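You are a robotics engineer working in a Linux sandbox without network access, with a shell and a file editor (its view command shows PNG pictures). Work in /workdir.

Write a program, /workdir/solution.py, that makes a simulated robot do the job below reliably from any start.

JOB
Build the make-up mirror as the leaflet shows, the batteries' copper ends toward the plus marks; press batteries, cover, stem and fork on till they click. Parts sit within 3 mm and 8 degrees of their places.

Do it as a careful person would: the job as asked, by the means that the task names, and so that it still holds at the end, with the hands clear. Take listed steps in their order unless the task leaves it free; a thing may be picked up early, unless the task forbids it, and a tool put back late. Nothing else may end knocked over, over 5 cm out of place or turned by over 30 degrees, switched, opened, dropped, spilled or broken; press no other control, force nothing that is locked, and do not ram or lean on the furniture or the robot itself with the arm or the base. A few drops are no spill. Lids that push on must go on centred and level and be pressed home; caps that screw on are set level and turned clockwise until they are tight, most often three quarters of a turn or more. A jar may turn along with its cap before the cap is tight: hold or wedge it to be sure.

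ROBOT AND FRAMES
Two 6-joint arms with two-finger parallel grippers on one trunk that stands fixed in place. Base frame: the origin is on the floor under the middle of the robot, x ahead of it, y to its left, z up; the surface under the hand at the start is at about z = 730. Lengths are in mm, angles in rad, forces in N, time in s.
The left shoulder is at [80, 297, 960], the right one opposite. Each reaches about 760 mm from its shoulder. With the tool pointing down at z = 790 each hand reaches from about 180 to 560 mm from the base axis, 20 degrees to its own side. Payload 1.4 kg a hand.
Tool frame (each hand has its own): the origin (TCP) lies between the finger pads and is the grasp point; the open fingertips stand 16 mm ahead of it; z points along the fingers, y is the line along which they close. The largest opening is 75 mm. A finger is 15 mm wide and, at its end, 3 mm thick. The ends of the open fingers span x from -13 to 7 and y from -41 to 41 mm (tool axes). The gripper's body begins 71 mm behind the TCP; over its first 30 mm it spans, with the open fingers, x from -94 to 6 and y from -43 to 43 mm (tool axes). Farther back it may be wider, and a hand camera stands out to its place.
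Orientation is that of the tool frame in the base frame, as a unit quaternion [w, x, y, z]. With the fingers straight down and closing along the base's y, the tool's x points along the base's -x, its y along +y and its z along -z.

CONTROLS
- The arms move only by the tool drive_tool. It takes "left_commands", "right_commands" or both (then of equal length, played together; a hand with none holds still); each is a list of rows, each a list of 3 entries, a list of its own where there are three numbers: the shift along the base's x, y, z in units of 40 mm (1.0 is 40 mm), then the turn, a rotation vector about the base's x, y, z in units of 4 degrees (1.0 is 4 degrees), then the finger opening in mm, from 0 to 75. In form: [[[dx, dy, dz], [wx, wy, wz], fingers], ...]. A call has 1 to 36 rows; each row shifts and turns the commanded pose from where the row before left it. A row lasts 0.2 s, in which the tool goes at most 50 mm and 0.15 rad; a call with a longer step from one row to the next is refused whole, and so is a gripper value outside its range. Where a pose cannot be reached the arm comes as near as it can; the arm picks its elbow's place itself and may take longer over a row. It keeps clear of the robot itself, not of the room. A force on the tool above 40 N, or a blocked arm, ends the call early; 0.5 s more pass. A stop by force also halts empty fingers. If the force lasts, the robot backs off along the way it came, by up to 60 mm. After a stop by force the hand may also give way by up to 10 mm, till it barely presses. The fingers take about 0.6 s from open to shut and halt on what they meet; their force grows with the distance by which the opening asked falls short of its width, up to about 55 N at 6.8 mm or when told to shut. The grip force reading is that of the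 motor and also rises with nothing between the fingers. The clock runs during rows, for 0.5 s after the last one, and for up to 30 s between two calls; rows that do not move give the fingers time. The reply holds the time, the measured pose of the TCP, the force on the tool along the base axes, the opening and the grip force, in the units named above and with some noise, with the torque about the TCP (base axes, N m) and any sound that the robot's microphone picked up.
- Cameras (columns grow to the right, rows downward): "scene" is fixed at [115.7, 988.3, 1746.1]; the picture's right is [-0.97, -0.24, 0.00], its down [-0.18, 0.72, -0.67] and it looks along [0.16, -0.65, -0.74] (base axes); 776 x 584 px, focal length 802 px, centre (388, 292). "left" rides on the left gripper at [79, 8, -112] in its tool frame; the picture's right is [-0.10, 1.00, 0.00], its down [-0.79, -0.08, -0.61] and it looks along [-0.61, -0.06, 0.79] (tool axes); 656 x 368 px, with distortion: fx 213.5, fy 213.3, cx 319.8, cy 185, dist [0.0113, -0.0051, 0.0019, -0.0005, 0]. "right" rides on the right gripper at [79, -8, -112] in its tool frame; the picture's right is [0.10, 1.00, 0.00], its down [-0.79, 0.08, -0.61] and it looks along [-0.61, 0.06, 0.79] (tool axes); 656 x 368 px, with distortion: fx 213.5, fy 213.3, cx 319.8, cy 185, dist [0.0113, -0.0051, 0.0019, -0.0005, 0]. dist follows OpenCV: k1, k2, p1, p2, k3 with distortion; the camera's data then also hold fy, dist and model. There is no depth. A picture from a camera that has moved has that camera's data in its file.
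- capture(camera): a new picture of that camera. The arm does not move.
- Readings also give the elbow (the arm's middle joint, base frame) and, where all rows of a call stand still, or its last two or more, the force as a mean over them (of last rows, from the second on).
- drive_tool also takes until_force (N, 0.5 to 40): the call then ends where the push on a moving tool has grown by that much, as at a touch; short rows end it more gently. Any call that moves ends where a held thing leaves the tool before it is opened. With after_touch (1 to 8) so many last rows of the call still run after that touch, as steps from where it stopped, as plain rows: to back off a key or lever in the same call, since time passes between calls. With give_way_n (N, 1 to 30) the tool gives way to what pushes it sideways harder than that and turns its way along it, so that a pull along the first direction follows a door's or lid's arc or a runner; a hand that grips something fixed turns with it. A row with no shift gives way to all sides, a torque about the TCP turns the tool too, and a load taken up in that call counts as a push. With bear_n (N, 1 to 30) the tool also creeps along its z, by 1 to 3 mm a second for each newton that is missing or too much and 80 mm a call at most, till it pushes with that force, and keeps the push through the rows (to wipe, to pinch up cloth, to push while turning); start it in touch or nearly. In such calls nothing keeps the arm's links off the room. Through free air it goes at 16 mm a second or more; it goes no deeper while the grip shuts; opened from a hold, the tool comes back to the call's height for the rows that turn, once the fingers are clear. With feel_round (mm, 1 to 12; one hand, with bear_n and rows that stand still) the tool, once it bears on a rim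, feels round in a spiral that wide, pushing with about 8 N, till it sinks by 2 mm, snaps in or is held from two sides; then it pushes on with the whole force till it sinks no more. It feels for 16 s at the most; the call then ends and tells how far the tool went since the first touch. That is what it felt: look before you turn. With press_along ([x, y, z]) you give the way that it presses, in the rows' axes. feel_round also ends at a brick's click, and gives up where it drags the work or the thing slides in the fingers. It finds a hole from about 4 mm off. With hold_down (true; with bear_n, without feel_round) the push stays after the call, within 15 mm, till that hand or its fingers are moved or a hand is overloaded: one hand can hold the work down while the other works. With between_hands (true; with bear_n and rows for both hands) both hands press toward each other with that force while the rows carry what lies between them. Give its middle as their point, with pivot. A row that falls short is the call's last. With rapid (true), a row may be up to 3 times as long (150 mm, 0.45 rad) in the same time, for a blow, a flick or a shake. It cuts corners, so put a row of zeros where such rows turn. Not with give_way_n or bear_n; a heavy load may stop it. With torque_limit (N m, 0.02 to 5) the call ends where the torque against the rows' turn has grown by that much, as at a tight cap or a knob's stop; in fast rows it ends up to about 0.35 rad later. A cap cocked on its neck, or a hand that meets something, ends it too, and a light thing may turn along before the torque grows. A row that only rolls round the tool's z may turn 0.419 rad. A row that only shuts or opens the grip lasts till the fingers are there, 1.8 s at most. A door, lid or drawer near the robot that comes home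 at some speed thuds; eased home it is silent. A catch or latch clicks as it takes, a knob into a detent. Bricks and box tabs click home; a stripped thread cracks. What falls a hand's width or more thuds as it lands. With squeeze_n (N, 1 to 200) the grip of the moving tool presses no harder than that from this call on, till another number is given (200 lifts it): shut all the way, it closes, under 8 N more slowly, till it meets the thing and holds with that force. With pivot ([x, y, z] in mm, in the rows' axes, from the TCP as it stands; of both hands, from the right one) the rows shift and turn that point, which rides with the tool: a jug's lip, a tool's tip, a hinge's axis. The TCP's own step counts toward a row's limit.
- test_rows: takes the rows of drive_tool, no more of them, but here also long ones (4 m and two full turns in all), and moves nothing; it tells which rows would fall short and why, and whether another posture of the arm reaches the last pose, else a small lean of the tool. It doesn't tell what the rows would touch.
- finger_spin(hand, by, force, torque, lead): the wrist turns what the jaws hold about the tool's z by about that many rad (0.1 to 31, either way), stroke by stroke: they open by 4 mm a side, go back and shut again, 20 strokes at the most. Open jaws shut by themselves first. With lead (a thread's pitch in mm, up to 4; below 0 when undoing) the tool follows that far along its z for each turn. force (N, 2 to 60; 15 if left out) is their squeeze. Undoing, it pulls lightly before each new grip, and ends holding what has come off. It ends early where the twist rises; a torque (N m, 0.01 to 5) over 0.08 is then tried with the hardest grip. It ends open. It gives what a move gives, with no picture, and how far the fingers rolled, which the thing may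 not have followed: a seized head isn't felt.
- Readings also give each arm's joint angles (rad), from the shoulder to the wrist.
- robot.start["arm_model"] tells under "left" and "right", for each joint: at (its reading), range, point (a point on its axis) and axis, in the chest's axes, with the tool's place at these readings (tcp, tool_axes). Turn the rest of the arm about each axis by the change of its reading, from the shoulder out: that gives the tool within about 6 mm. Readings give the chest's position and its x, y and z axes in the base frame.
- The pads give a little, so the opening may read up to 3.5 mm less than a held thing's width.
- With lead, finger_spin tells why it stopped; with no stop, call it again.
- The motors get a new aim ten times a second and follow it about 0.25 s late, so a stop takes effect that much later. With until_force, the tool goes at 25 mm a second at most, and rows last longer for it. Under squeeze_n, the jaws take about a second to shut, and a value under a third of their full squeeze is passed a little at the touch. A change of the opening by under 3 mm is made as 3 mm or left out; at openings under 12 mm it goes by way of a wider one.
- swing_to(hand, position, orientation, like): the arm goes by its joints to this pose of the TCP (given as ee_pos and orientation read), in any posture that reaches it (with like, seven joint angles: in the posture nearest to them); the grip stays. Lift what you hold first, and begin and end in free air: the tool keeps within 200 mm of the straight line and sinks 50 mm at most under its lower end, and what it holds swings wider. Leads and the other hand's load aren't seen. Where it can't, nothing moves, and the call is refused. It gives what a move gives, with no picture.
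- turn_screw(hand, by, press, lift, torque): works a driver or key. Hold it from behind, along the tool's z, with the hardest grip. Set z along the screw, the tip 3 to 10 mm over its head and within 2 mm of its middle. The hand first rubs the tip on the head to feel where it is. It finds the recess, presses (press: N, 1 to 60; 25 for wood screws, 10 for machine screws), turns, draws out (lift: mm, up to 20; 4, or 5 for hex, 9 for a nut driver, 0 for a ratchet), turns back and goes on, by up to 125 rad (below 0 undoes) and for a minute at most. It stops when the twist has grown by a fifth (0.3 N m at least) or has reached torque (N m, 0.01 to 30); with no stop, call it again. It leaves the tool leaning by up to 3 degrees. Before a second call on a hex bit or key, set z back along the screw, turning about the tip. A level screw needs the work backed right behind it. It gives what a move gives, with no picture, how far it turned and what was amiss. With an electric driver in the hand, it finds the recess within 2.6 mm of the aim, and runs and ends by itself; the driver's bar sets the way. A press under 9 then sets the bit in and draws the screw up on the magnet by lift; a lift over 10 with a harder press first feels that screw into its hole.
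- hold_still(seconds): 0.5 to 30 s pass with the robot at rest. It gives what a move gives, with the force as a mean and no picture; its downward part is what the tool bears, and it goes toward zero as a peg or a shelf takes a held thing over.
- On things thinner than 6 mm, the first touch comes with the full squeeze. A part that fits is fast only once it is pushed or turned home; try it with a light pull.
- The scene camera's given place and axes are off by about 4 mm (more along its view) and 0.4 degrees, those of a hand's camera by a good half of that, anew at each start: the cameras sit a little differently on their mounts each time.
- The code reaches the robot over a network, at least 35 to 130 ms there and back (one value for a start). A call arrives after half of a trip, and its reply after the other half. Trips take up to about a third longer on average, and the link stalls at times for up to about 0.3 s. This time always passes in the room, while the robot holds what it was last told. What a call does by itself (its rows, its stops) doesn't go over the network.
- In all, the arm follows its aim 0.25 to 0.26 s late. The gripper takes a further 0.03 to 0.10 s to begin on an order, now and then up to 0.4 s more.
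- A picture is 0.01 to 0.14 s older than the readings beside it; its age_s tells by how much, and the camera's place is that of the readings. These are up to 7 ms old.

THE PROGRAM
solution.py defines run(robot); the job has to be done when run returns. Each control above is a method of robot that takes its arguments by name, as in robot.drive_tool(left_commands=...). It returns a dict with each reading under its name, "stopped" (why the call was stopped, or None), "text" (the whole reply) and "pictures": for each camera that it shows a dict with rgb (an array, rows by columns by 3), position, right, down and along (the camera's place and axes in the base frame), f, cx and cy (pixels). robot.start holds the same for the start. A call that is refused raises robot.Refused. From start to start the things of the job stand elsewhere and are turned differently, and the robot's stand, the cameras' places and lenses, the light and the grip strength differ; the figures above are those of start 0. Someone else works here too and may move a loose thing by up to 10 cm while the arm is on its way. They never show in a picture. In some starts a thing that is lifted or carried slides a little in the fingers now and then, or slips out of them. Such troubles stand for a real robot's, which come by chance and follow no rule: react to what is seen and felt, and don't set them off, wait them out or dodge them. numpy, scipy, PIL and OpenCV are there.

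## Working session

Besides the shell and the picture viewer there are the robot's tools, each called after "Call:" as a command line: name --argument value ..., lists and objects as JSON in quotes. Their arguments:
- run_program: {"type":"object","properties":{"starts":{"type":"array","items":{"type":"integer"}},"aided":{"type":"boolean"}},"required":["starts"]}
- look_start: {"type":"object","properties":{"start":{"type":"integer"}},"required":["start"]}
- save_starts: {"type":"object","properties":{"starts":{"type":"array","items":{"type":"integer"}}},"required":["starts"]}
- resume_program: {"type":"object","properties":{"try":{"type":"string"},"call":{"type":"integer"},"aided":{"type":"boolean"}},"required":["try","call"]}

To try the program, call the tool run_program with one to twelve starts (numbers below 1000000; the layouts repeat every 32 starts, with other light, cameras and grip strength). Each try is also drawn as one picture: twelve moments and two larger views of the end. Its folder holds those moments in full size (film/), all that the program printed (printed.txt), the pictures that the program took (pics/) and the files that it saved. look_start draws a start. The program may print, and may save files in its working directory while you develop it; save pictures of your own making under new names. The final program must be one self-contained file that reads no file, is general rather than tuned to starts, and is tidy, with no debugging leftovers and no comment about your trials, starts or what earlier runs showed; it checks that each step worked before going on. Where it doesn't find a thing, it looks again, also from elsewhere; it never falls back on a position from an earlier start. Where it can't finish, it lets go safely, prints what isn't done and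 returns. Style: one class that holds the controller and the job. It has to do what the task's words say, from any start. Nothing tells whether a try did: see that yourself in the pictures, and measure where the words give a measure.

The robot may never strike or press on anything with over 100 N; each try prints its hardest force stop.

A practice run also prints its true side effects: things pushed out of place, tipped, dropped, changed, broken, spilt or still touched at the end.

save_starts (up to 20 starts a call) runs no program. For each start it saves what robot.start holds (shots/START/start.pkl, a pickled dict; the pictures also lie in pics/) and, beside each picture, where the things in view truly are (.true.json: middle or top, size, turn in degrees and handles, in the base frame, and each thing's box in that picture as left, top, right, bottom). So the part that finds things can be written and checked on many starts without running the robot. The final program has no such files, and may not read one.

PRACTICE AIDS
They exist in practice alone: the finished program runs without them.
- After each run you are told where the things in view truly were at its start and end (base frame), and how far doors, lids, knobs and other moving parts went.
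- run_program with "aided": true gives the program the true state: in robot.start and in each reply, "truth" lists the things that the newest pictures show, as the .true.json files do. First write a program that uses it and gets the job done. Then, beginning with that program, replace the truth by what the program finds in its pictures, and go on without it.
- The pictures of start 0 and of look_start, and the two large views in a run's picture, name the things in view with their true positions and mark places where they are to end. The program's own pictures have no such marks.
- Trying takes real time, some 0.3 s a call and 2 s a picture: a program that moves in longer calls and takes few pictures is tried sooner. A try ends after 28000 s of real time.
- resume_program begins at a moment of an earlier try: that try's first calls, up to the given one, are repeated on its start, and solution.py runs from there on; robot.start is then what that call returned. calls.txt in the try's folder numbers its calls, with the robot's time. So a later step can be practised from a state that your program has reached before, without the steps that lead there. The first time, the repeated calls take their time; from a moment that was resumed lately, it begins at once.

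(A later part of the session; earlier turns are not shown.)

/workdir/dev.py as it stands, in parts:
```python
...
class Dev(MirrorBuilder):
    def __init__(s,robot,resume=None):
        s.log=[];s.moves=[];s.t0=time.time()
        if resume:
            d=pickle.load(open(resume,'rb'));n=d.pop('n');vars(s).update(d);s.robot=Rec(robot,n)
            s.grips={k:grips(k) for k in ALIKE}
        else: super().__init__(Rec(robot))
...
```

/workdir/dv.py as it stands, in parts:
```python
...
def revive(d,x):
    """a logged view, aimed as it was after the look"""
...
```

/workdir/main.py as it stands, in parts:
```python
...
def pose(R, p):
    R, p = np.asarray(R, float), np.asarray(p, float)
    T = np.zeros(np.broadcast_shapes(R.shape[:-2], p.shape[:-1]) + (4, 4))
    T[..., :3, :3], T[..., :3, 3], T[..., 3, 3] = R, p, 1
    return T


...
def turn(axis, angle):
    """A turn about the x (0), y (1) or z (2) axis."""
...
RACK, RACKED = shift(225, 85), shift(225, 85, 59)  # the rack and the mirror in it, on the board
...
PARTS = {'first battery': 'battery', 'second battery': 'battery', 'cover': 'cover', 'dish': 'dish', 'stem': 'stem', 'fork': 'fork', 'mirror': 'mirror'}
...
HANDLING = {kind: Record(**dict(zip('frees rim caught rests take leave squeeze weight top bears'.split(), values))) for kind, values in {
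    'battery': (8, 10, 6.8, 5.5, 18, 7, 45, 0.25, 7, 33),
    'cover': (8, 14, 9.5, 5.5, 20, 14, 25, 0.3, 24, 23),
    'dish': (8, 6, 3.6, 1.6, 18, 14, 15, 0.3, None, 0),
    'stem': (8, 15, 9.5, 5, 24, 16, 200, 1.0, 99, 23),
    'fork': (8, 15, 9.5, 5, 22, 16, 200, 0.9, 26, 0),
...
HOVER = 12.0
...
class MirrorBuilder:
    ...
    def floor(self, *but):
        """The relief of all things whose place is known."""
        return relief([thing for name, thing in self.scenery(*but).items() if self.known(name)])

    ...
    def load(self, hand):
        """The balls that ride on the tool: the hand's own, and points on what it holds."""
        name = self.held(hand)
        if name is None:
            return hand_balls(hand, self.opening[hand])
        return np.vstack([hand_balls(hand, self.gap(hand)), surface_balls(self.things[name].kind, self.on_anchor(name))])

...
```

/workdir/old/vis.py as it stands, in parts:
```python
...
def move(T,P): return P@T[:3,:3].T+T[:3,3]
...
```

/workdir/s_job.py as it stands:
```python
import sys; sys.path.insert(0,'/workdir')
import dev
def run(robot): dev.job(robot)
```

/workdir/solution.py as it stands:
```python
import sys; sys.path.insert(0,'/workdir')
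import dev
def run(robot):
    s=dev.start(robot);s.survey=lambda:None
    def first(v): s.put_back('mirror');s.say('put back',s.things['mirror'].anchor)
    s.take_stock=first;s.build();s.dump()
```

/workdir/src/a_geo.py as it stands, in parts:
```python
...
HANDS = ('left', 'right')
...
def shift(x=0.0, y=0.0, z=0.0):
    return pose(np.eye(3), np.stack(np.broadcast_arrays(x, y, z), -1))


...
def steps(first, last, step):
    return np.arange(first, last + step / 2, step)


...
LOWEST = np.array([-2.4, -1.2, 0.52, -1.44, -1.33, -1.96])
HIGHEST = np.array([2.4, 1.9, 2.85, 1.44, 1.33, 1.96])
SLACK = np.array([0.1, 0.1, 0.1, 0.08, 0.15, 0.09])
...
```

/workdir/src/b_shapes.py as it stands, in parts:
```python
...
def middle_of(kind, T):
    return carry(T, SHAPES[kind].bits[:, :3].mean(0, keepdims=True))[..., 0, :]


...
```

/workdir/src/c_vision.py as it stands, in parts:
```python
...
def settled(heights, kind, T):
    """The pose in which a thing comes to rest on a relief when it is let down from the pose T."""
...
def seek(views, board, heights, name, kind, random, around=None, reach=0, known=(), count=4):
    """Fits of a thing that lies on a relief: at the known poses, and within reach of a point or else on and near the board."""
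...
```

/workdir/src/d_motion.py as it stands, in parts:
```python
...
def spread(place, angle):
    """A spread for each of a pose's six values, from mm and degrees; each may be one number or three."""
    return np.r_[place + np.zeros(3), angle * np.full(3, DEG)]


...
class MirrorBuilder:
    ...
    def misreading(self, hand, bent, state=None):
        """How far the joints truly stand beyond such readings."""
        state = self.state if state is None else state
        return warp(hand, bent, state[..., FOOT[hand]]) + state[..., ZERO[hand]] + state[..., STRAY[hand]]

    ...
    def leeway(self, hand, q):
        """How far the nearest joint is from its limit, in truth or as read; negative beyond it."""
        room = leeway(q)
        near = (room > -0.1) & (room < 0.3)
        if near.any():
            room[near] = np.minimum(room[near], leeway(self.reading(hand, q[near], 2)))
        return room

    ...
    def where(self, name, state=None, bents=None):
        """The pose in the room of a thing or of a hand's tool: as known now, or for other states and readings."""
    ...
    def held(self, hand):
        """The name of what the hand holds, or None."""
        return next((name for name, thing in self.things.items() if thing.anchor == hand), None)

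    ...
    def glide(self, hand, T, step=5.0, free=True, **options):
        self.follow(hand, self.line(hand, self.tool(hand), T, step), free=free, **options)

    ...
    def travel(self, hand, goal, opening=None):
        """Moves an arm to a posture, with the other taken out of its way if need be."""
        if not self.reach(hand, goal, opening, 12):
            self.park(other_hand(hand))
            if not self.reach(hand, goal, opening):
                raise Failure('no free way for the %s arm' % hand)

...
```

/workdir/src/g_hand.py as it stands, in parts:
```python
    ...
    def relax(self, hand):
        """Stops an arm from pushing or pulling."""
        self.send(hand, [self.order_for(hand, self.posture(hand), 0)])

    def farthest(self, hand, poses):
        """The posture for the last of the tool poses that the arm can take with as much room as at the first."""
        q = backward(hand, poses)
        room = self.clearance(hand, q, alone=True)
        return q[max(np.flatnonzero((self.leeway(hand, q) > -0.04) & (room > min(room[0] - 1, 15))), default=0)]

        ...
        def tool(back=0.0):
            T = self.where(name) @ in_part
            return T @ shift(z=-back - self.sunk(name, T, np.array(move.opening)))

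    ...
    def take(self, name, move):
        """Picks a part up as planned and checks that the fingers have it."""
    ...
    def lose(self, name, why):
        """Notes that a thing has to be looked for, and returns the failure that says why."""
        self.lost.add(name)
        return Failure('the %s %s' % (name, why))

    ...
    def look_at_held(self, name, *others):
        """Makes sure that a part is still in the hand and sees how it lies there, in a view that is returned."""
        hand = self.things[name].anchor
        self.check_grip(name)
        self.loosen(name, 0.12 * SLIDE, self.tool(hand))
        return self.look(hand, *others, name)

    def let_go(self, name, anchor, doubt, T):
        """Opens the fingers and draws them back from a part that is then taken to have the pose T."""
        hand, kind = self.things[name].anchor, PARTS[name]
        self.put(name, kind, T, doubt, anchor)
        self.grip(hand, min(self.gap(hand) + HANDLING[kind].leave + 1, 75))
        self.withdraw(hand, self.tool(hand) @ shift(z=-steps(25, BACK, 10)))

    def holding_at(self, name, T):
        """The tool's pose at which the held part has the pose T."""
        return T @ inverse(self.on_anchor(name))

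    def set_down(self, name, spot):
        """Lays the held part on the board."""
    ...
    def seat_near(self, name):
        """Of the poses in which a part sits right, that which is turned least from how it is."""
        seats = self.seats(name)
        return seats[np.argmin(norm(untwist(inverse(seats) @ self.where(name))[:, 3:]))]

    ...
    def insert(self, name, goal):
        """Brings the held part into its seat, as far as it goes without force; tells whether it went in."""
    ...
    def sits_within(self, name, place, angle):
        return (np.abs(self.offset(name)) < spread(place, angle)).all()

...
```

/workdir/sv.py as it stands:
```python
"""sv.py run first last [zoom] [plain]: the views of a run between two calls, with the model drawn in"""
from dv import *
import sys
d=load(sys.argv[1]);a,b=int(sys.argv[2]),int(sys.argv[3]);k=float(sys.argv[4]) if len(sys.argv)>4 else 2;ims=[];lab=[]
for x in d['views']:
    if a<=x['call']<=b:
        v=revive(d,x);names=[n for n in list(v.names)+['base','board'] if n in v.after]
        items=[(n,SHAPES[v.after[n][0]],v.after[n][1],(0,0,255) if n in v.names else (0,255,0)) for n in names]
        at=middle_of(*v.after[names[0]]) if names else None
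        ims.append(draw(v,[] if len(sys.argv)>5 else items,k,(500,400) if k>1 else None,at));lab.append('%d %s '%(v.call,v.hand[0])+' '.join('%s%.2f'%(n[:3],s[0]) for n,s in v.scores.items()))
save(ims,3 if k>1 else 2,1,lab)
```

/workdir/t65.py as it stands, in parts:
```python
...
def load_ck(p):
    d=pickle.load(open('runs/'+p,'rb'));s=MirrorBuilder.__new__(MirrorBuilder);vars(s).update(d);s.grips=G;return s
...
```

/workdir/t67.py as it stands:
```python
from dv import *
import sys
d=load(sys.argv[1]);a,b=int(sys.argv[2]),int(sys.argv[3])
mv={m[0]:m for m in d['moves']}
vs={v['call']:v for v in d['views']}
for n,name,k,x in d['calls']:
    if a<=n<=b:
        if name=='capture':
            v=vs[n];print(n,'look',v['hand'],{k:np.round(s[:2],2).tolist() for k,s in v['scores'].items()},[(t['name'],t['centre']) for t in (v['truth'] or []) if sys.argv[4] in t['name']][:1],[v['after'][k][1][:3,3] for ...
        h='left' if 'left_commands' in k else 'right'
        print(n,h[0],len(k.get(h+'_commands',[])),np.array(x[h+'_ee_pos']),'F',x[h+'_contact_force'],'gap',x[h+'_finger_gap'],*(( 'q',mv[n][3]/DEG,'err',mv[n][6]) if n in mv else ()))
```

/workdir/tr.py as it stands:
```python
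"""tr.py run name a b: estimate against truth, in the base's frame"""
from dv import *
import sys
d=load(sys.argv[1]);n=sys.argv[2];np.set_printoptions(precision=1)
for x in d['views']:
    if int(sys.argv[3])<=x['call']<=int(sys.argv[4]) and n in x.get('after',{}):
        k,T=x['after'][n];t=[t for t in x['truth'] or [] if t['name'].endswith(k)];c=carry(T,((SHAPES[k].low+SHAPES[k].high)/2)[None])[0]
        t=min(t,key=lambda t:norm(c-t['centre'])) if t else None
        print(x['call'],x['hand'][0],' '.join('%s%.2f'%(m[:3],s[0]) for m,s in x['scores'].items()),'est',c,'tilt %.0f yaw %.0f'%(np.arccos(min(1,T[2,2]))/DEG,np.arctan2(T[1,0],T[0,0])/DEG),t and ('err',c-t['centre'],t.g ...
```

```bash
cd /workdir && export OMP_NUM_THREADS=1 OPENBLAS_NUM_THREADS=1; cat t79.py; python t79.py 043_start148 290 304 | cut -c1-200; python t67.py 043_start148 290 304 'round mirror' | cut -c1-200; sed -n 286,294p runs/043_start148/calls.txt | cut -c1-200;  sed -n 286,294p runs/042_start148/calls.txt | cut -c1-200
```

```text
"""t79.py run a b: believed commanded pose against the reading"""
from dv import *
import sys
d=load(sys.argv[1]);np.set_printoptions(precision=1)
def rp(x,h): w,a,b,c=x[h+'_orientation'];return pose(Rotation.from_quat([a,b,c,w]).as_matrix(),x[h+'_ee_pos'])
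C={h:rp(d['start'],h) for h in HANDS}
for c in d['calls']:
    x=c[3]
    if c[1]=='drive_tool':
        h='left' if 'left_commands' in c[2] else 'right'
        for r in c[2][h+'_commands']: P=C[h];C[h]=pose(Rotation.from_rotvec(np.array(r[1])*4*DEG).as_matrix()@P[:3,:3],P[:3,3]+np.array(r[0])*40)
        if int(sys.argv[2])<=c[0]<=int(sys.argv[3]): print(c[0],h[0],len(c[2][h+'_commands']),'cmd',C[h][:3,3],'read-cmd',rp(x,h)[:3,3]-C[h][:3,3],(backward(h,rp(x,h))-backward(h,C[h]))/DEG,'F',x[h+'_contact_force'],x['stopped'] or '')
        if x['stopped']: C={h:rp(x,h) for h in HANDS}
        elif 'short by' in x['text']: C[h]=rp(x,h)
291 r 7 cmd [ 544.4 -249.8  760.8] read-cmd [ 39.9 -17.5  82.7] [ -2.2 -12.3  10.2 -10.4  10.4  -3. ] F [6.1, -2.9, 5.9] 
293 r 11 cmd [ 549.7 -244.6  782.1] read-cmd [25.1 -9.2 60.8] [-1.7 -9.6  9.8 -7.5  9.2  0.2] F [5.1, -3.3, 5.2] 
295 l 36 cmd [ 435.5 -234.2  835.4] read-cmd [-8.6  2.   9.5] [-0.2 -2.9  3.6 -0.7 -1.3  0.3] F [-3.2, 3.5, 0.2] 
296 l 3 cmd [ 436.9 -235.8  814. ] read-cmd [-6.1 -1.6 14.7] [-0.2 -3.   3.1 -1.1 -1.2  0.4] F [-2.3, 4.4, 0.0] 
298 r 13 cmd [ 548.8 -246.6  774.1] read-cmd [28.5 -4.1 68.8] [ -1.4 -10.1  10.2  -8.1  11.4   0.8] F [4.3, -1.6, 6.5] 
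299 r 3 cmd [ 583.2 -265.6  840.7] read-cmd [-2.1  5.4  5.3] [ 0.4 -6.3 12.3 -6.1  1.1 -0.6] F [2.6, -1.6, -2.9] 
300 r 2 cmd [ 590.9 -268.   851.9] read-cmd [-8.7  7.7 -5.6] [ 0.5 -3.4  9.1 -2.6  0.6 -0. ] F [-2.7, -0.4, -2.4] 
301 r 2 cmd [ 590.5 -267.6  850.2] read-cmd [-8.   7.4 -3.7] [ 0.5 -5.4 12.6 -4.7  0.6 -0. ] F [-3.8, 0.8, -3.0] 
302 r 2 cmd [ 590.8 -267.5  850.5] read-cmd [-8.2  7.  -4. ] [ 0.5 -5.7 13.3 -5.2  0.7 -0.1] F [0.2, -0.3, -2.3] 
303 r 12 cmd [ 541.7 -244.6  757.6] read-cmd [ 33.  -11.2  85. ] [ -2.4 -10.9   8.7  -5.6  12.8  -0.1] F [2.5, -4.8, 9.0] 
304 r 12 cmd [ 549.3 -245.9  776. ] read-cmd [25.6 -6.7 68. ] [ -1.8 -10.   10.2  -6.9  11.2   0.7] F [1.9, -3.3, 8.1] 
291 r 7 [ 584.3 -267.3  843.5] F [6.1, -2.9, 5.9] gap 13.7 q [-15.08  81.96  31.21  76.26  61.53 -75.04] err [ 16.8  -17.3  -26.91]
292 look right {'board': [0.67, 162.48], 'base': [0.72, 191.76], 'mirror': [0.61, 76.57]} [('round mirror', [593.0, -249.0, 799.0])] [array([ 591.27, -251.67,  805.28])]
293 r 11 [ 574.8 -253.8  842.9] F [5.1, -3.3, 5.2] gap 13.7 q [-13.53  80.33  32.94  77.72  58.24 -71.58] err [  8.29  -3.99 -28.41]
294 look right {'board': [0.65, 159.47], 'base': [0.75, 178.66], 'mirror': [0.55, 79.3]} [('round mirror', [581.0, -236.0, 796.0])] [array([ 579.92, -239.32,  802.6 ])]
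295 l 36 [ 426.9 -232.2  844.9] F [-3.2, 3.5, 0.2] gap 0.0
296 l 3 [ 430.8 -237.4  828.7] F [-2.3, 4.4, 0.0] gap 0.0 q [-53.05  67.42  45.29  24.16 -13.21 -24.5 ] err [-7.97 -7.92 -0.69]
297 look left {'board': [0.76, 82.75], 'mirror': [0.38, 378.16]} [('round mirror', [581.0, -236.0, 796.0])] [array([ 580.78, -233.49,  796.59])]
298 r 13 [ 577.3 -250.7  842.9] F [4.3, -1.6, 6.5] gap 13.7 q [-12.95  79.94  32.66  77.54  56.66 -74.61] err [ 10.35   1.85 -29.17]
299 r 3 [ 581.1 -260.2  846. ] F [2.6, -1.6, -2.9] gap 13.7 q [-13.59  78.64  35.52  75.34  57.13 -76.14] err [-10.88   8.51 -20.09]
300 r 2 [ 582.2 -260.3  846.3] F [-2.7, -0.4, -2.4] gap 13.7 q [-13.55  78.86  35.14  75.65  57.11 -76.89] err [-11.11   9.46 -20.52]
301 r 2 [ 582.5 -260.2  846.5] F [-3.8, 0.8, -3.0] gap 13.7 q [-13.55  78.85  35.12  75.77  57.11 -77.58] err [-11.33   9.3  -20.05]
302 r 2 [ 582.6 -260.5  846.5] F [0.2, -0.3, -2.3] gap 13.7 q [-13.59  78.5   35.78  75.37  57.09 -78.34] err [-11.41   8.91 -20.22]
303 r 12 [ 574.7 -255.8  842.6] F [2.5, -4.8, 9.0] gap 13.7 q [-13.76  81.64  30.32  80.44  57.78 -74.42] err [  7.09  -3.56 -13.79]
304 r 12 [ 574.9 -252.6  844. ] F [1.9, -3.3, 8.1] gap 13.7 q [-13.2   80.04  32.13  79.18  56.14 -74.74] err [  8.65  -0.47 -33.92]
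286 563.7 s drive_tool
287 566.6 s drive_tool
288 566.7 s capture
289 568.0 s drive_tool
290 568.1 s capture
291 571.3 s drive_tool
292 571.4 s capture
293 574.4 s drive_tool
294 574.4 s capture
286 563.7 s drive_tool
287 566.6 s drive_tool
288 566.7 s capture
289 568.0 s drive_tool
290 568.1 s capture
291 575.8 s drive_tool
292 575.8 s capture
293 577.5 s drive_tool
294 577.6 s capture
```

```bash
cd /workdir && ./ed <<'E'
@@ src/a_geo.py
<<<<
def warp(hand, q, foot):
====
def within_range(q):
    """The posture next to q that the motors can take. Shoulder and wrist make up for an elbow that can't be so straight."""
    unbent = np.maximum(LOWEST[2] - SLACK[2] - q[..., 2:3], 0)
    return np.clip(q - unbent * (0, 0.49, 0, 0.51, 0, 0), LOWEST - SLACK, HIGHEST + SLACK)


def warp(hand, q, foot):
>>>>
@@ src/d_motion.py
<<<<
self.misreading(hand, np.clip(bent, LOWEST - SLACK, HIGHEST + SLACK))
====
self.misreading(hand, within_range(bent))
>>>>
<<<<
else np.clip(goal, LOWEST - SLACK, HIGHEST + SLACK)
====
else within_range(goal)
>>>>
<<<<
        if room[1] < 0:
====
        if room[1] < 0 or self.leeway(hand, ends)[1] < -0.12:
>>>>
<<<<
    def known(self, name):
====
    def in_hand(self, name):
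        return name in map(self.held, HANDS)

    def known(self, name):
>>>>
@@ src/g_hand.py
<<<<
        """Notes that a thing has to be looked for, and returns the failure that says why."""
        self.lost.add(name)
====
        """Notes that a thing has to be looked for, unless it is held, and returns the failure that says why."""
        if not self.in_hand(name):
            self.lost.add(name)
>>>>
<<<<
        hand = self.things[name].anchor
        self.travel(hand, self.farthest(hand, self.holding_at(name, shift(z=HOVER + steps(0, 20, 10)) @ spot)))
        self.look_at_held(name)
        self.glide(hand, self.holding_at(name, shift(z=HOVER) @ spot))
====
        hand, over = self.things[name].anchor, HANDLING[PARTS[name]].frees + 4
        self.travel(hand, self.farthest(hand, self.holding_at(name, shift(z=over + steps(0, 20, 10)) @ spot)))
        self.look_at_held(name)
        self.glide(hand, self.holding_at(name, shift(z=over) @ spot))
>>>>
<<<<
(goal < LOWEST - SLACK).any() or (goal > HIGHEST + SLACK).any():
====
(goal != within_range(goal)).any():
>>>>
[[[[     def put_back(self, name): ...     def sits_within(
    def hang_back(self):
        """Hangs the held mirror in its rack. If it won't go in, it is kept in the hand."""
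        in_fork, self.seat_of['mirror'] = self.seat_of['mirror'], ('board', RACKED)
        with suppress(Failure):
            if self.insert('mirror', self.seat_near('mirror')):
                self.relax(self.things['mirror'].anchor)
                self.let_go('mirror', 'board', spread(2, 4), self.seat_near('mirror'))
        self.seat_of['mirror'] = in_fork

    def put_back(self, name, for_good=False):
        """Returns the held part to where it was taken."""
        if name == 'mirror':
            self.hang_back()
        if self.in_hand(name) and (for_good or name != 'mirror'):
            self.set_down(name, self.taken_from)

]]]]
<<<<
        self.hold, self.taken_at = move.hold.copy(), self.tool(hand)
====
        self.hold, self.taken_at, self.taken_from = move.hold.copy(), self.tool(hand), self.where(name)
>>>>
@@ src/d_motion.py
<<<<
        self.hold, self.taken_at, self.failed_holds = None, None, []
====
        self.hold, self.taken_at, self.taken_from, self.failed_holds = None, None, None, []
>>>>
@@ src/h_job.py
<<<<
        in_hand = name in map(self.held, HANDS)
====
        in_hand = self.in_hand(name)
>>>>
<<<<
                    self.put_back(self.held(hand))
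====
                    self.put_back(self.held(hand), for_good=True)
>>>>
E
sed -i "s/            s.grips={k:grips(k) for k in ALIKE}/            s.grips={k:grips(k) for k in ALIKE};vars(s).setdefault('taken_from',None)/" dev.py
ls runs/042_start119 | grep ck_2; grep -n mirror runs/042_start119/log.txt
```

```text
ck_205.pkl
ck_217.pkl
ck_228.pkl
ck_246.pkl
ck_251.pkl
26:  217 plan mirror r w14 tilt 24 24 cost 0.9 seat
27:  234 upset mirror [-2.3 -0.3 -3.7  0.2 -0.1  0.5] 0.43
29:  251 mirror DONE [-0.3  0.5  0.1  0.1  0.4 -0.6] t=519
```

```bash
cd /workdir && echo "042_start119/ck_228.pkl" > resume.txt
```

```text
(no output)
```

Call:
resume_program --try "042_start119" --call 228 --aided true

```text
start 119: the program ran to its end; ended at 580 s after 52 calls; force stops 0; side effects: none; picture: runs/044_start119/film.png
truly, at the start (base frame, mm): earring dish middle [387.0, -309.0, 752.0], turned -135.0 degrees; round mirror middle [469.0, -270.0, 799.0], turned -89.0 degrees; battery middle [370.0, 105.0, 747.0], turned -67.0 degrees; battery middle [532.0, 234.0, 744.0], turned -162.0 degrees; battery cover middle [264.0, 20.0, 752.0], turned 6.0 degrees; mirror stem middle [382.0, -233.0, 754.0], turned 99.0 degrees; mirror fork middle [408.0, 261.0, 749.0], turned 74.0 degrees; mirror base middle [399.0, -47.0, 758.0], turned -89.0 degrees; blue work board middle [379.0, -47.0, 766.0], turned -89.0 degrees
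truly, at the end (base frame, mm): earring dish middle [400.0, -111.0, 774.0], turned 59.0 degrees; round mirror middle [399.0, -47.0, 934.0], turned -90.0 degrees; battery cover middle [398.0, 17.0, 774.0], turned -89.0 degrees; mirror stem middle [399.0, -47.0, 812.0], turned -89.0 degrees; mirror fork middle [399.0, -47.0, 896.0], turned 90.0 degrees
++mirr dish  real 290 cpu 10
```

```bash
cd /workdir && cut -c1-160 runs/044_start119/log.txt; cp s_job.py solution.py
```

```text
  234 upset mirror [-2.9 -0.4 -3.9 -0.2 -0.2  0.7] 0.46
  238 peck True t0(-0.3 -0.2 26.4) (-0.0 -1.0 12.4) (0.3 0.2 10.3) j(-1.7 -0.3 2.9)
  241 put back board
  241 plan mirror r w14 tilt 24 24 cost 0.9 seat
  259 upset mirror [-2.5 -0.2 -3.9  0.3  0.   0.3] 0.46
  263 peck True t1(-0.1 0.0 27.4) (0.1 0.0 11.0) (0.3 -0.1 0.9)
  273 mirror DONE [ 0.1 -0.2  0.8  0.2  0.  -0.5] t=553
  279 dish DONE [ 0.5 -0.7  0.7  0.1  0.  -0.2] t=574
```

Call:
run_program --starts '[123,124,125,180]' --aided true

```text
start 123: the program ran to its end; ended at 616 s after 288 calls; force stops 0; side effects: none; picture: runs/045_start123/film.png
truly, at the start (base frame, mm): earring dish middle [194.0, -254.0, 749.0], turned 62.0 degrees; round mirror middle [441.0, -227.0, 799.0], turned -92.0 degrees; battery middle [235.0, 94.0, 747.0], turned 136.0 degrees; battery middle [249.0, 41.0, 747.0], turned 19.0 degrees; battery cover middle [214.0, 193.0, 749.0], turned -96.0 degrees; mirror stem middle [393.0, -211.0, 754.0], turned 171.0 degrees; mirror fork middle [544.0, 267.0, 747.0], turned 87.0 degrees; mirror base middle [386.0, 0.0, 758.0], turned -92.0 degrees; blue work board middle [366.0, 1.0, 766.0], turned -92.0 degrees
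truly, at the end (base frame, mm): earring dish middle [384.0, -64.0, 774.0], turned -155.0 degrees; round mirror middle [386.0, 0.0, 934.0], turned -92.0 degrees; battery cover middle [389.0, 64.0, 774.0], turned -93.0 degrees; mirror stem middle [386.0, 0.0, 812.0], turned -92.0 degrees; mirror fork middle [386.0, 0.0, 896.0], turned 88.0 degrees
+Pfirs +pPseco ~+Pcove +dish +Pstem ~+Pfork +mirr dish  real 1399 cpu 51

start 124: the program ran to its end; ended at 682 s after 308 calls; force stops 0; side effects: none; picture: runs/045_start124/film.png
truly, at the start (base frame, mm): earring dish middle [332.0, -274.0, 752.0], turned -122.0 degrees; round mirror middle [527.0, -179.0, 799.0], turned -90.0 degrees; battery middle [578.0, 119.0, 747.0], turned 84.0 degrees; battery middle [359.0, 252.0, 747.0], turned -117.0 degrees; battery cover middle [273.0, 72.0, 748.0], turned 180.0 degrees; mirror stem middle [404.0, -149.0, 754.0], turned -138.0 degrees; mirror fork middle [503.0, 363.0, 749.0], turned -124.0 degrees; mirror base middle [460.0, 45.0, 758.0], turned -90.0 degrees; blue work board middle [440.0, 45.0, 766.0], turned -90.0 degrees
truly, at the end (base frame, mm): earring dish middle [461.0, -19.0, 774.0], turned 12.0 degrees; round mirror middle [460.0, 46.0, 934.0], turned -90.0 degrees; battery cover middle [460.0, 110.0, 774.0], turned -90.0 degrees; mirror stem middle [461.0, 46.0, 812.0], turned -92.0 degrees; mirror fork middle [461.0, 46.0, 896.0], turned 90.0 degrees
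+Pfirs +Pseco +Pcove +dish +Pstem ~[227 fork was not found]+Pfork +mirr dish  real 1431 cpu 60

start 125: the program ran to its end; ended at 581 s after 269 calls; force stops 0; side effects: none; picture: runs/045_start125/film.png
truly, at the start (base frame, mm): earring dish middle [338.0, -347.0, 752.0], turned -102.0 degrees; round mirror middle [488.0, -230.0, 799.0], turned -83.0 degrees; battery middle [577.0, -23.0, 737.0], turned -133.0 degrees; battery middle [347.0, 125.0, 747.0], turned -80.0 degrees; battery cover middle [293.0, 286.0, 752.0], turned -65.0 degrees; mirror stem middle [376.0, -188.0, 754.0], turned 125.0 degrees; mirror fork middle [459.0, 177.0, 751.0], turned 124.0 degrees; mirror base middle [397.0, -14.0, 758.0], turned -83.0 degrees; blue work board middle [377.0, -16.0, 766.0], turned -83.0 degrees
truly, at the end (base frame, mm): earring dish middle [404.0, -78.0, 774.0], turned 11.0 degrees; round mirror middle [397.0, -15.0, 934.0], turned -84.0 degrees; battery cover middle [389.0, 50.0, 774.0], turned -83.0 degrees; mirror stem middle [397.0, -14.0, 812.0], turned -173.0 degrees; mirror fork middle [397.0, -14.0, 896.0], turned 97.0 degrees
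+Pfirs +Pseco +Pcove +dish +Pstem ~+Pfork +mirr dish  real 1301 cpu 48

start 180: the program ran to its end; ended at 677 s after 344 calls; force stops 0; side effects: none; picture: runs/045_start180/film.png
truly, at the start (base frame, mm): earring dish middle [418.0, -321.0, 749.0], turned 60.0 degrees; round mirror middle [656.0, -228.0, 799.0], turned -86.0 degrees; battery middle [371.0, 247.0, 742.0], turned 32.0 degrees; battery middle [704.0, 161.0, 744.0], turned -166.0 degrees; battery cover middle [389.0, 69.0, 750.0], turned 164.0 degrees; mirror stem middle [688.0, -47.0, 754.0], turned 32.0 degrees; mirror fork middle [534.0, 236.0, 751.0], turned -51.0 degrees; mirror base middle [576.0, -8.0, 758.0], turned -86.0 degrees; blue work board middle [556.0, -9.0, 766.0], turned -86.0 degrees
truly, at the end (base frame, mm): earring dish middle [536.0, -86.0, 774.0], turned -47.0 degrees; round mirror middle [538.0, -23.0, 934.0], turned -93.0 degrees; battery cover middle [541.0, 41.0, 774.0], turned -93.0 degrees; mirror stem middle [539.0, -23.0, 812.0], turned -92.0 degrees; mirror fork middle [539.0, -23.0, 896.0], turned 88.0 degrees
+Pfirs ~+Pseco +Pcove +dish [161 stem cannot be moved by either hand][167 stem cannot be moved by either hand]~-+Pstem +Pfork D+mirr dish  real 1530 cpu 57
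```

```bash
cd /workdir && export OMP_NUM_THREADS=1 OPENBLAS_NUM_THREADS=1; grep -A12 "stem DONE" runs/045_start124/log.txt | cut -c1-170; grep -A14 "dish DONE" runs/045_start180/log.txt | cut -c1-170 | head -16; grep "drawn\|mirror" runs/045_start180/log.txt; python tr.py 045_start124 fork 178 240 | cut -c1-170 | head -12; python sv.py 045_start124 184 200 1
```

```text
  169 stem DONE  t=331
  169 plan fork l w10 tilt 46 50 cost 4.6 spot
  177 plan fork l w10 tilt False 41 cost 4.6 spot
  195 spot fork False False
  227 spot fork False False
  227 TROUBLE the fork was not found
  233 spot fork True [338.7 -24.7 786.6]
  233 plan fork l w10 tilt 10 10 cost 1.2 seat
  252 peck True t0(-0.4 -1.1 20.9) (0.5 -1.0 6.2) (0.3 -0.0 1.8)
  267 press True 4 22N[ 0.   0.2 -2.6]
  269 fork DONE  t=579
  269 plan mirror r w14 tilt 42 42 cost 2.5 seat
  287 upset mirror [ 2.4  0.8  2.1  0.7 -3.2 -0.4] 0.45
  161 dish DONE [-0.1  0.5  0.6  0.1 -0.  -0.1] t=308
  161 TROUBLE the stem cannot be moved by either hand
  167 spot stem True [690.1 -50.8 754.1]
  167 TROUBLE the stem cannot be moved by either hand
  174 spot stem True [690.3 -51.9 754.3]
  174 plan stem r w18 tilt 39 19 cost 10.7 spot
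  184 plan stem r w18 tilt False 12 cost 5.3 spot
  192 plan stem r w18 tilt 22 70 cost 3.9 seat
  217 peck False t1(-1.1 0.1 22.4) (-2.9 2.5 15.5) j(-2.7 2.6 15.5) j(-1.1 3.5 15.6)
  223 peck True t1(-1.0 0.6 20.3) (-1.2 0.4 6.6) (-2.1 0.6 4.2)
  228 press True 4 23N[ 0.8  0.2 -0.5]
  231 stem DONE  t=446
  231 plan fork l w10 tilt 22 70 cost 5.2 seat
  254 peck True t0(0.8 0.4 22.1) (0.7 1.7 13.7) j(-1.6 -1.8 4.1) (0.8 -1.2 2.3)
  270 press True 6 24N[-0.9 -1.3 -0.6]
--
  306 drawn 8 [ 10.3 -38.9   0.    0.    0.   -6.4]
  306 plan mirror r w14 tilt 36 35 cost 3.5 seat
  314 upset mirror [ 4.7  0.6 -6.   1.4 -9.5  1.2] 0.47
  316 upset mirror [ 2.2  0.1 -3.7 -0.1 -3.2 -0.4] 0.58
  319 upset mirror [ 0.4  0.  -3.9 -0.1 -5.8 -0.1] 0.54
  339 mirror DONE [ 0.1 -0.2  0.7  0.   0.3 -0.4] t=658
182 l boa0.58 bas0.63 for0.45 est [344.7 -21.9 822.1] tilt 10 yaw 107 ('err', array([-0.3,  2.1,  0.1]), 10, 106.0) gap 9.3
187 l boa0.58 bas0.57 for0.06 est [348.6 -22.1 782.8] tilt 49 yaw 112 ('err', array([ 9.6,  4.9, -7.2]), 0, 106.0) gap 26.4
191 r boa0.64 bas0.48 est [348.6 -22.1 782.8] tilt 49 yaw 112 ('err', array([ 9.6,  4.9, -7.2]), 0, 106.0) gap 0.0
193 r boa0.73 bas0.53 est [348.5 -22.1 782.8] tilt 49 yaw 112 ('err', array([ 9.5,  4.9, -7.2]), 0, 106.0) gap 0.0
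195 r boa0.60 bas0.71 est [348.5 -22.1 782.8] tilt 49 yaw 112 ('err', array([ 9.5,  4.9, -7.2]), 0, 106.0) gap 0.0
197 r boa0.74 bas0.58 est [348.5 -22.1 782.8] tilt 49 yaw 112 ('err', array([ 9.5,  4.9, -7.2]), 0, 106.0) gap 0.0
199 r boa0.67 bas0.61 est [348.4 -22.1 782.8] tilt 49 yaw 112 ('err', array([ 9.4,  4.9, -7.2]), 0, 106.0) gap 0.0
201 r boa0.67 bas0.80 est [348.4 -22.1 782.8] tilt 49 yaw 112 ('err', array([ 9.4,  4.9, -7.2]), 0, 106.0) gap 0.0
203 r boa0.63 est [348.5 -22.1 782.8] tilt 49 yaw 112 ('err', array([ 9.5,  4.9, -7.2]), 0, 106.0) gap 0.0
205 r boa0.70 bas0.64 est [348.5 -22.1 782.8] tilt 49 yaw 112 ('err', array([ 9.5,  4.9, -7.2]), 0, 106.0) gap 0.0
207 r boa0.59 bas0.60 est [348.6 -22.  782.8] tilt 49 yaw 112 ('err', array([ 9.6,  5. , -7.2]), 0, 106.0) gap 0.0
209 r boa0.69 bas0.60 est [348.6 -22.  782.8] tilt 49 yaw 112 ('err', array([ 9.6,  5. , -7.2]), 0, 106.0) gap 0.0
```

View /workdir/v/a.png

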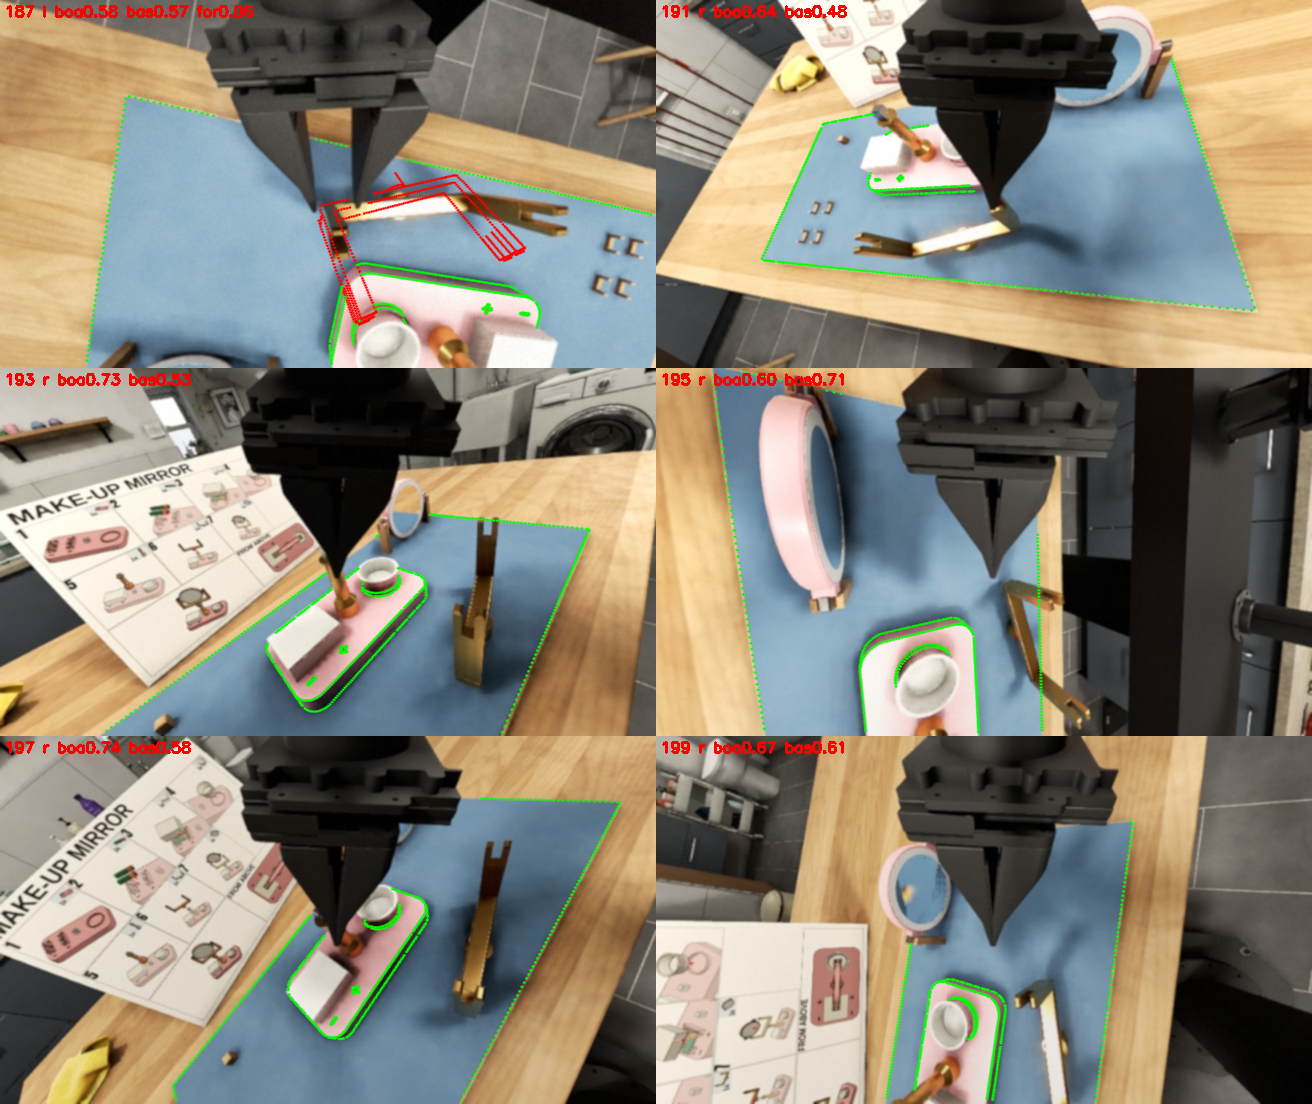

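```bash
cd /workdir && export OMP_NUM_THREADS=1 OPENBLAS_NUM_THREADS=1; grep -l take_stock t*.py; cat t12.py; ls cache | head -80 | tr '\n' ' '; cat > t81.py <<'E'
from t65 import *
d=load('045_start124');s=load_ck('045_start124/ck_187.pkl')
print(middle_of('fork',np.eye(4)),middle_of('stem',np.eye(4)))
for a,b,around in((189,195,1),(196,227,0)):
    V=[revive(d,x) for x in d['views'] if a<=x['call']<=b]
    s.lost.add('fork');s.aim(*V)
    f=seek(V,s.where('board'),s.floor('fork'),'fork','fork',s.random,np.array([348,-22,780.]) if around else None,135)
    print([(middle_of('fork',x.pose).round(),round(x.pose[2,2],2),round(x.score,2),round(x.merit,2)) for x in f])
E
python t81.py; ./ed <<'E'
@@ src/c_vision.py
<<<<
    for reach in (0.4, 0.12, 0.03):
====
    for reach in (0.12, 0.12, 0.12, 0.12, 0.03):
>>>>
E
python t81.py
```

```text
t11.py
t64.py
from dv import *
import sys,time
G={k:grips(k) for k in ALIKE}
for n in map(int,sys.argv[1:]):
    s=pickle.load(open(f'cache/s{n}.pkl','rb'));s.grips=G;out=[];t=time.time()
    for name in PARTS:
        o=name[:4]+':'
        for k in range(3):
            m=s.plan_move(name) if name in s.things else Record(cost=np.inf)
            if np.isinf(m.cost): o+='FAIL';m=Record(goal=s.seats(name)[len(s.seats(name))//2],seated=True)
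            else:
                tl=lambda T:np.arccos(min(1,-T[2,2]))/DEG
                o+='%s%d/%d(%.1f)'%(m.hand[0].upper(),tl(m.tool),tl(m.goal@m.hold['pose']),m.cost)
            s.put(name,PARTS[name],s.where(s.seat_of[name][0])@s.seat_of[name][1] if m.seated else m.goal,spread(1,1),'base')
            if m.seated: break
        out.append(o)
    print(n,'x%d'%s.where('base')[0,3],' '.join(out),'%.0fs'%(time.time()-t),s.lost or '',flush=True)
body.pkl ck.pkl k_026_start32.pkl k_026_start33.pkl k_027_start33.pkl k_027_start35.pkl k_028_start32.pkl k_028_start35.pkl k_028_start36.pkl k_028_start37.pkl k_029_start73.pkl k_029_start76.pkl k_030_start44.pkl k_030_start56.pkl k_030_start57.pkl l_026_start32.pkl l_026_start33.pkl l_027_start33.pkl l_027_start35.pkl l_028_start32.pkl l_028_start35.pkl l_028_start36.pkl l_028_start37.pkl l_029_start73.pkl l_029_start76.pkl s0.pkl s1.pkl s10.pkl s11.pkl s12.pkl s13.pkl s14.pkl s15.pkl s16.pkl s17.pkl s18.pkl s19.pkl s2.pkl s20.pkl s21.pkl s22.pkl s23.pkl s24.pkl s25.pkl s26.pkl s27.pkl s28.pkl s29.pkl s3.pkl s30.pkl s31.pkl s4.pkl s5.pkl s6.pkl s7.pkl s8.pkl s9.pkl [ 0.    0.   45.57] [-0.   -0.   45.63]
[(array([389.,  41., 806.]), np.float64(0.93), np.float64(0.05), np.float64(0.23)), (array([257.,  20., 776.]), np.float64(1.0), np.float64(0.09), np.float64(0.26)), (array([258.,  54., 778.]), np.float64(1.0), np.float64(0.1), np.float64(0.26)), (array([275.,  -6., 777.]), np.float64(1.0), np.float64(0.09), np.float64(0.25))]
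[(array([389.,  42., 805.]), np.float64(0.94), np.float64(0.05), np.float64(0.2)), (array([250.,  35., 774.]), np.float64(1.0), np.float64(0.07), np.float64(0.21)), (array([261.,   3., 776.]), np.float64(1.0), np.float64(0.07), np.float64(0.2)), (array([262.,  67., 776.]), np.float64(1.0), np.float64(0.07), np.float64(0.19))]
[ 0.    0.   45.57] [-0.   -0.   45.63]
[(array([390.,  40., 806.]), np.float64(0.95), np.float64(0.06), np.float64(0.24)), (array([252.,  20., 776.]), np.float64(1.0), np.float64(0.09), np.float64(0.26)), (array([258.,  53., 777.]), np.float64(1.0), np.float64(0.11), np.float64(0.27)), (array([275.,  -6., 776.]), np.float64(1.0), np.float64(0.09), np.float64(0.25))]
[(array([389.,  43., 805.]), np.float64(0.94), np.float64(0.05), np.float64(0.2)), (array([250.,  34., 775.]), np.float64(1.0), np.float64(0.07), np.float64(0.21)), (array([261.,   3., 776.]), np.float64(1.0), np.float64(0.06), np.float64(0.2)), (array([259.,  70., 775.]), np.float64(1.0), np.float64(0.07), np.float64(0.19))]
```

```bash
cd /workdir && export OMP_NUM_THREADS=1 OPENBLAS_NUM_THREADS=1; ./ed <<'E'
@@ src/c_vision.py
<<<<
        height = max(s.corners[:, 2].max() for s in solids) / 2
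====
        height = max(solids, key=lambda s: np.ptp(s.corners, axis=0).prod()).corners[:, 2].mean()
>>>>
E
python t81.py; cat t64.py; python t67.py 045_start124 178 187 fork | cut -c1-200; python - <<'E'
from t65 import *
d=load('045_start124');s=load_ck('045_start124/ck_187.pkl')
for a in (5,10,14,16,18,20): print(a,[int(np.arccos(min(1,settled(s.floor('fork'),k,shift(340,-25,750)@turn(0,a*DEG))[2,2]))/DEG) for k in('fork','stem')])
E
```

```text
[ 0.    0.   45.57] [-0.   -0.   45.63]
[(array([339., -25., 787.]), np.float64(1.0), np.float64(0.42), np.float64(0.57)), (array([347., -53., 787.]), np.float64(1.0), np.float64(0.14), np.float64(0.25)), (array([333.,  10., 785.]), np.float64(1.0), np.float64(0.09), np.float64(0.2)), (array([ 364., -113.,  786.]), np.float64(1.0), np.float64(0.1), np.float64(0.2))]
[(array([338., -25., 787.]), np.float64(1.0), np.float64(0.38), np.float64(0.51)), (array([328.,  10., 787.]), np.float64(1.0), np.float64(0.12), np.float64(0.22)), (array([346., -51., 787.]), np.float64(1.0), np.float64(0.15), np.float64(0.24)), (array([324.,  42., 786.]), np.float64(1.0), np.float64(0.07), np.float64(0.15))]
from dv import *
import sys
name=sys.argv[2];s,views=from_pics(sys.argv[1]);s.take_stock(views);print(s.lost)
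p=np.array(eval(sys.argv[3]),float);print(p,name in s.things and s.where(name)[:3,3],s.where('leaflet')[:3,3])
board=s.where('board')
for f in seek(views,board,relief([(SHAPES['board'],board)]),name,name,s.random): print(f.pose[:3,3],'%.2f %d %.2f'%(f.score,f.support,f.merit))
ok=[v for v in views if in_picture(v,carry(inverse(v.camera),p[None]))[0]]
pts=carry(board,level(steps(-480,480,4),steps(TABLE_EDGE,330,4))+(0,0,10));w,c=plan(views,pts,[WHITE],name)
g=lambda m:cv2.resize(np.uint8(np.clip(m,0,1)*255)[::-1,:,None].repeat(3,2),(260,200))
save([draw(v,[],2,(260,200),p) for v in ok]+[g(w[0]),g(c/2)],5,1,[str(unscreened(v,carry(inverse(v.camera),p[None]),name)[0]) for v in ok]+['white','count'])
178 r 28 [ 253.2 -479.2 1041.6] F [1.0, 0.7, -1.4] gap 33.9 q [-43.07 -11.27 100.34  68.55   0.15   0.02] err [ 0.63 -0.67 -0.97]
179 l 36 [ 564.   100.1 1114.8] F [-1.0, -0.1, -1.4] gap 9.3
180 l 36 [ 377.9 -129.4 1022. ] F [0.7, -1.0, -1.6] gap 9.3
181 l 15 [353.6 -91.4 819.2] F [0.5, 2.4, -0.5] gap 9.3 q [-69.2   55.9   76.01  46.94  41.11 -95.48] err [-0.53  3.79 -1.59]
182 look left {'board': [0.58, 95.0], 'base': [0.63, 292.7], 'fork': [0.45, 480.88]} [('mirror fork', [345.0, -24.0, 822.0])] [array([336.14, -22.  , 772.87])]
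183 l 5 [354.  -93.7 799.7] F [0.0, 3.9, 0.0] gap 9.3 q [-69.28  58.55  75.8   44.49  41.17 -95.24] err [-0.92  2.29 -1.  ]
184 l 6 [356.5 -93.6 789.5] F [-1.3, 2.4, 1.6] gap 9.3 q [-69.29  60.07  75.9   42.43  42.02 -95.27] err [0.7  1.65 4.08]
185 l 3 [357.  -92.6 786.6] F [-0.5, 2.4, 1.8] gap 26.4
186 l 8 [326.2 -99.2 817.4] F [-0.4, 1.2, -2.1] gap 26.4 q [-73.02  57.28  74.82  50.27  42.35 -90.36] err [-1.28  3.17 -3.57]
187 look left {'board': [0.58, 137.0], 'base': [0.57, 237.13], 'fork': [0.06, 438.2]} [('mirror fork', [339.0, -27.0, 790.0])] [array([317.46, -42.99, 749.68])]
5 [3, 0]
10 [3, 0]
14 [3, 0]
16 [48, 0]
18 [50, 47]
20 [51, 49]
```

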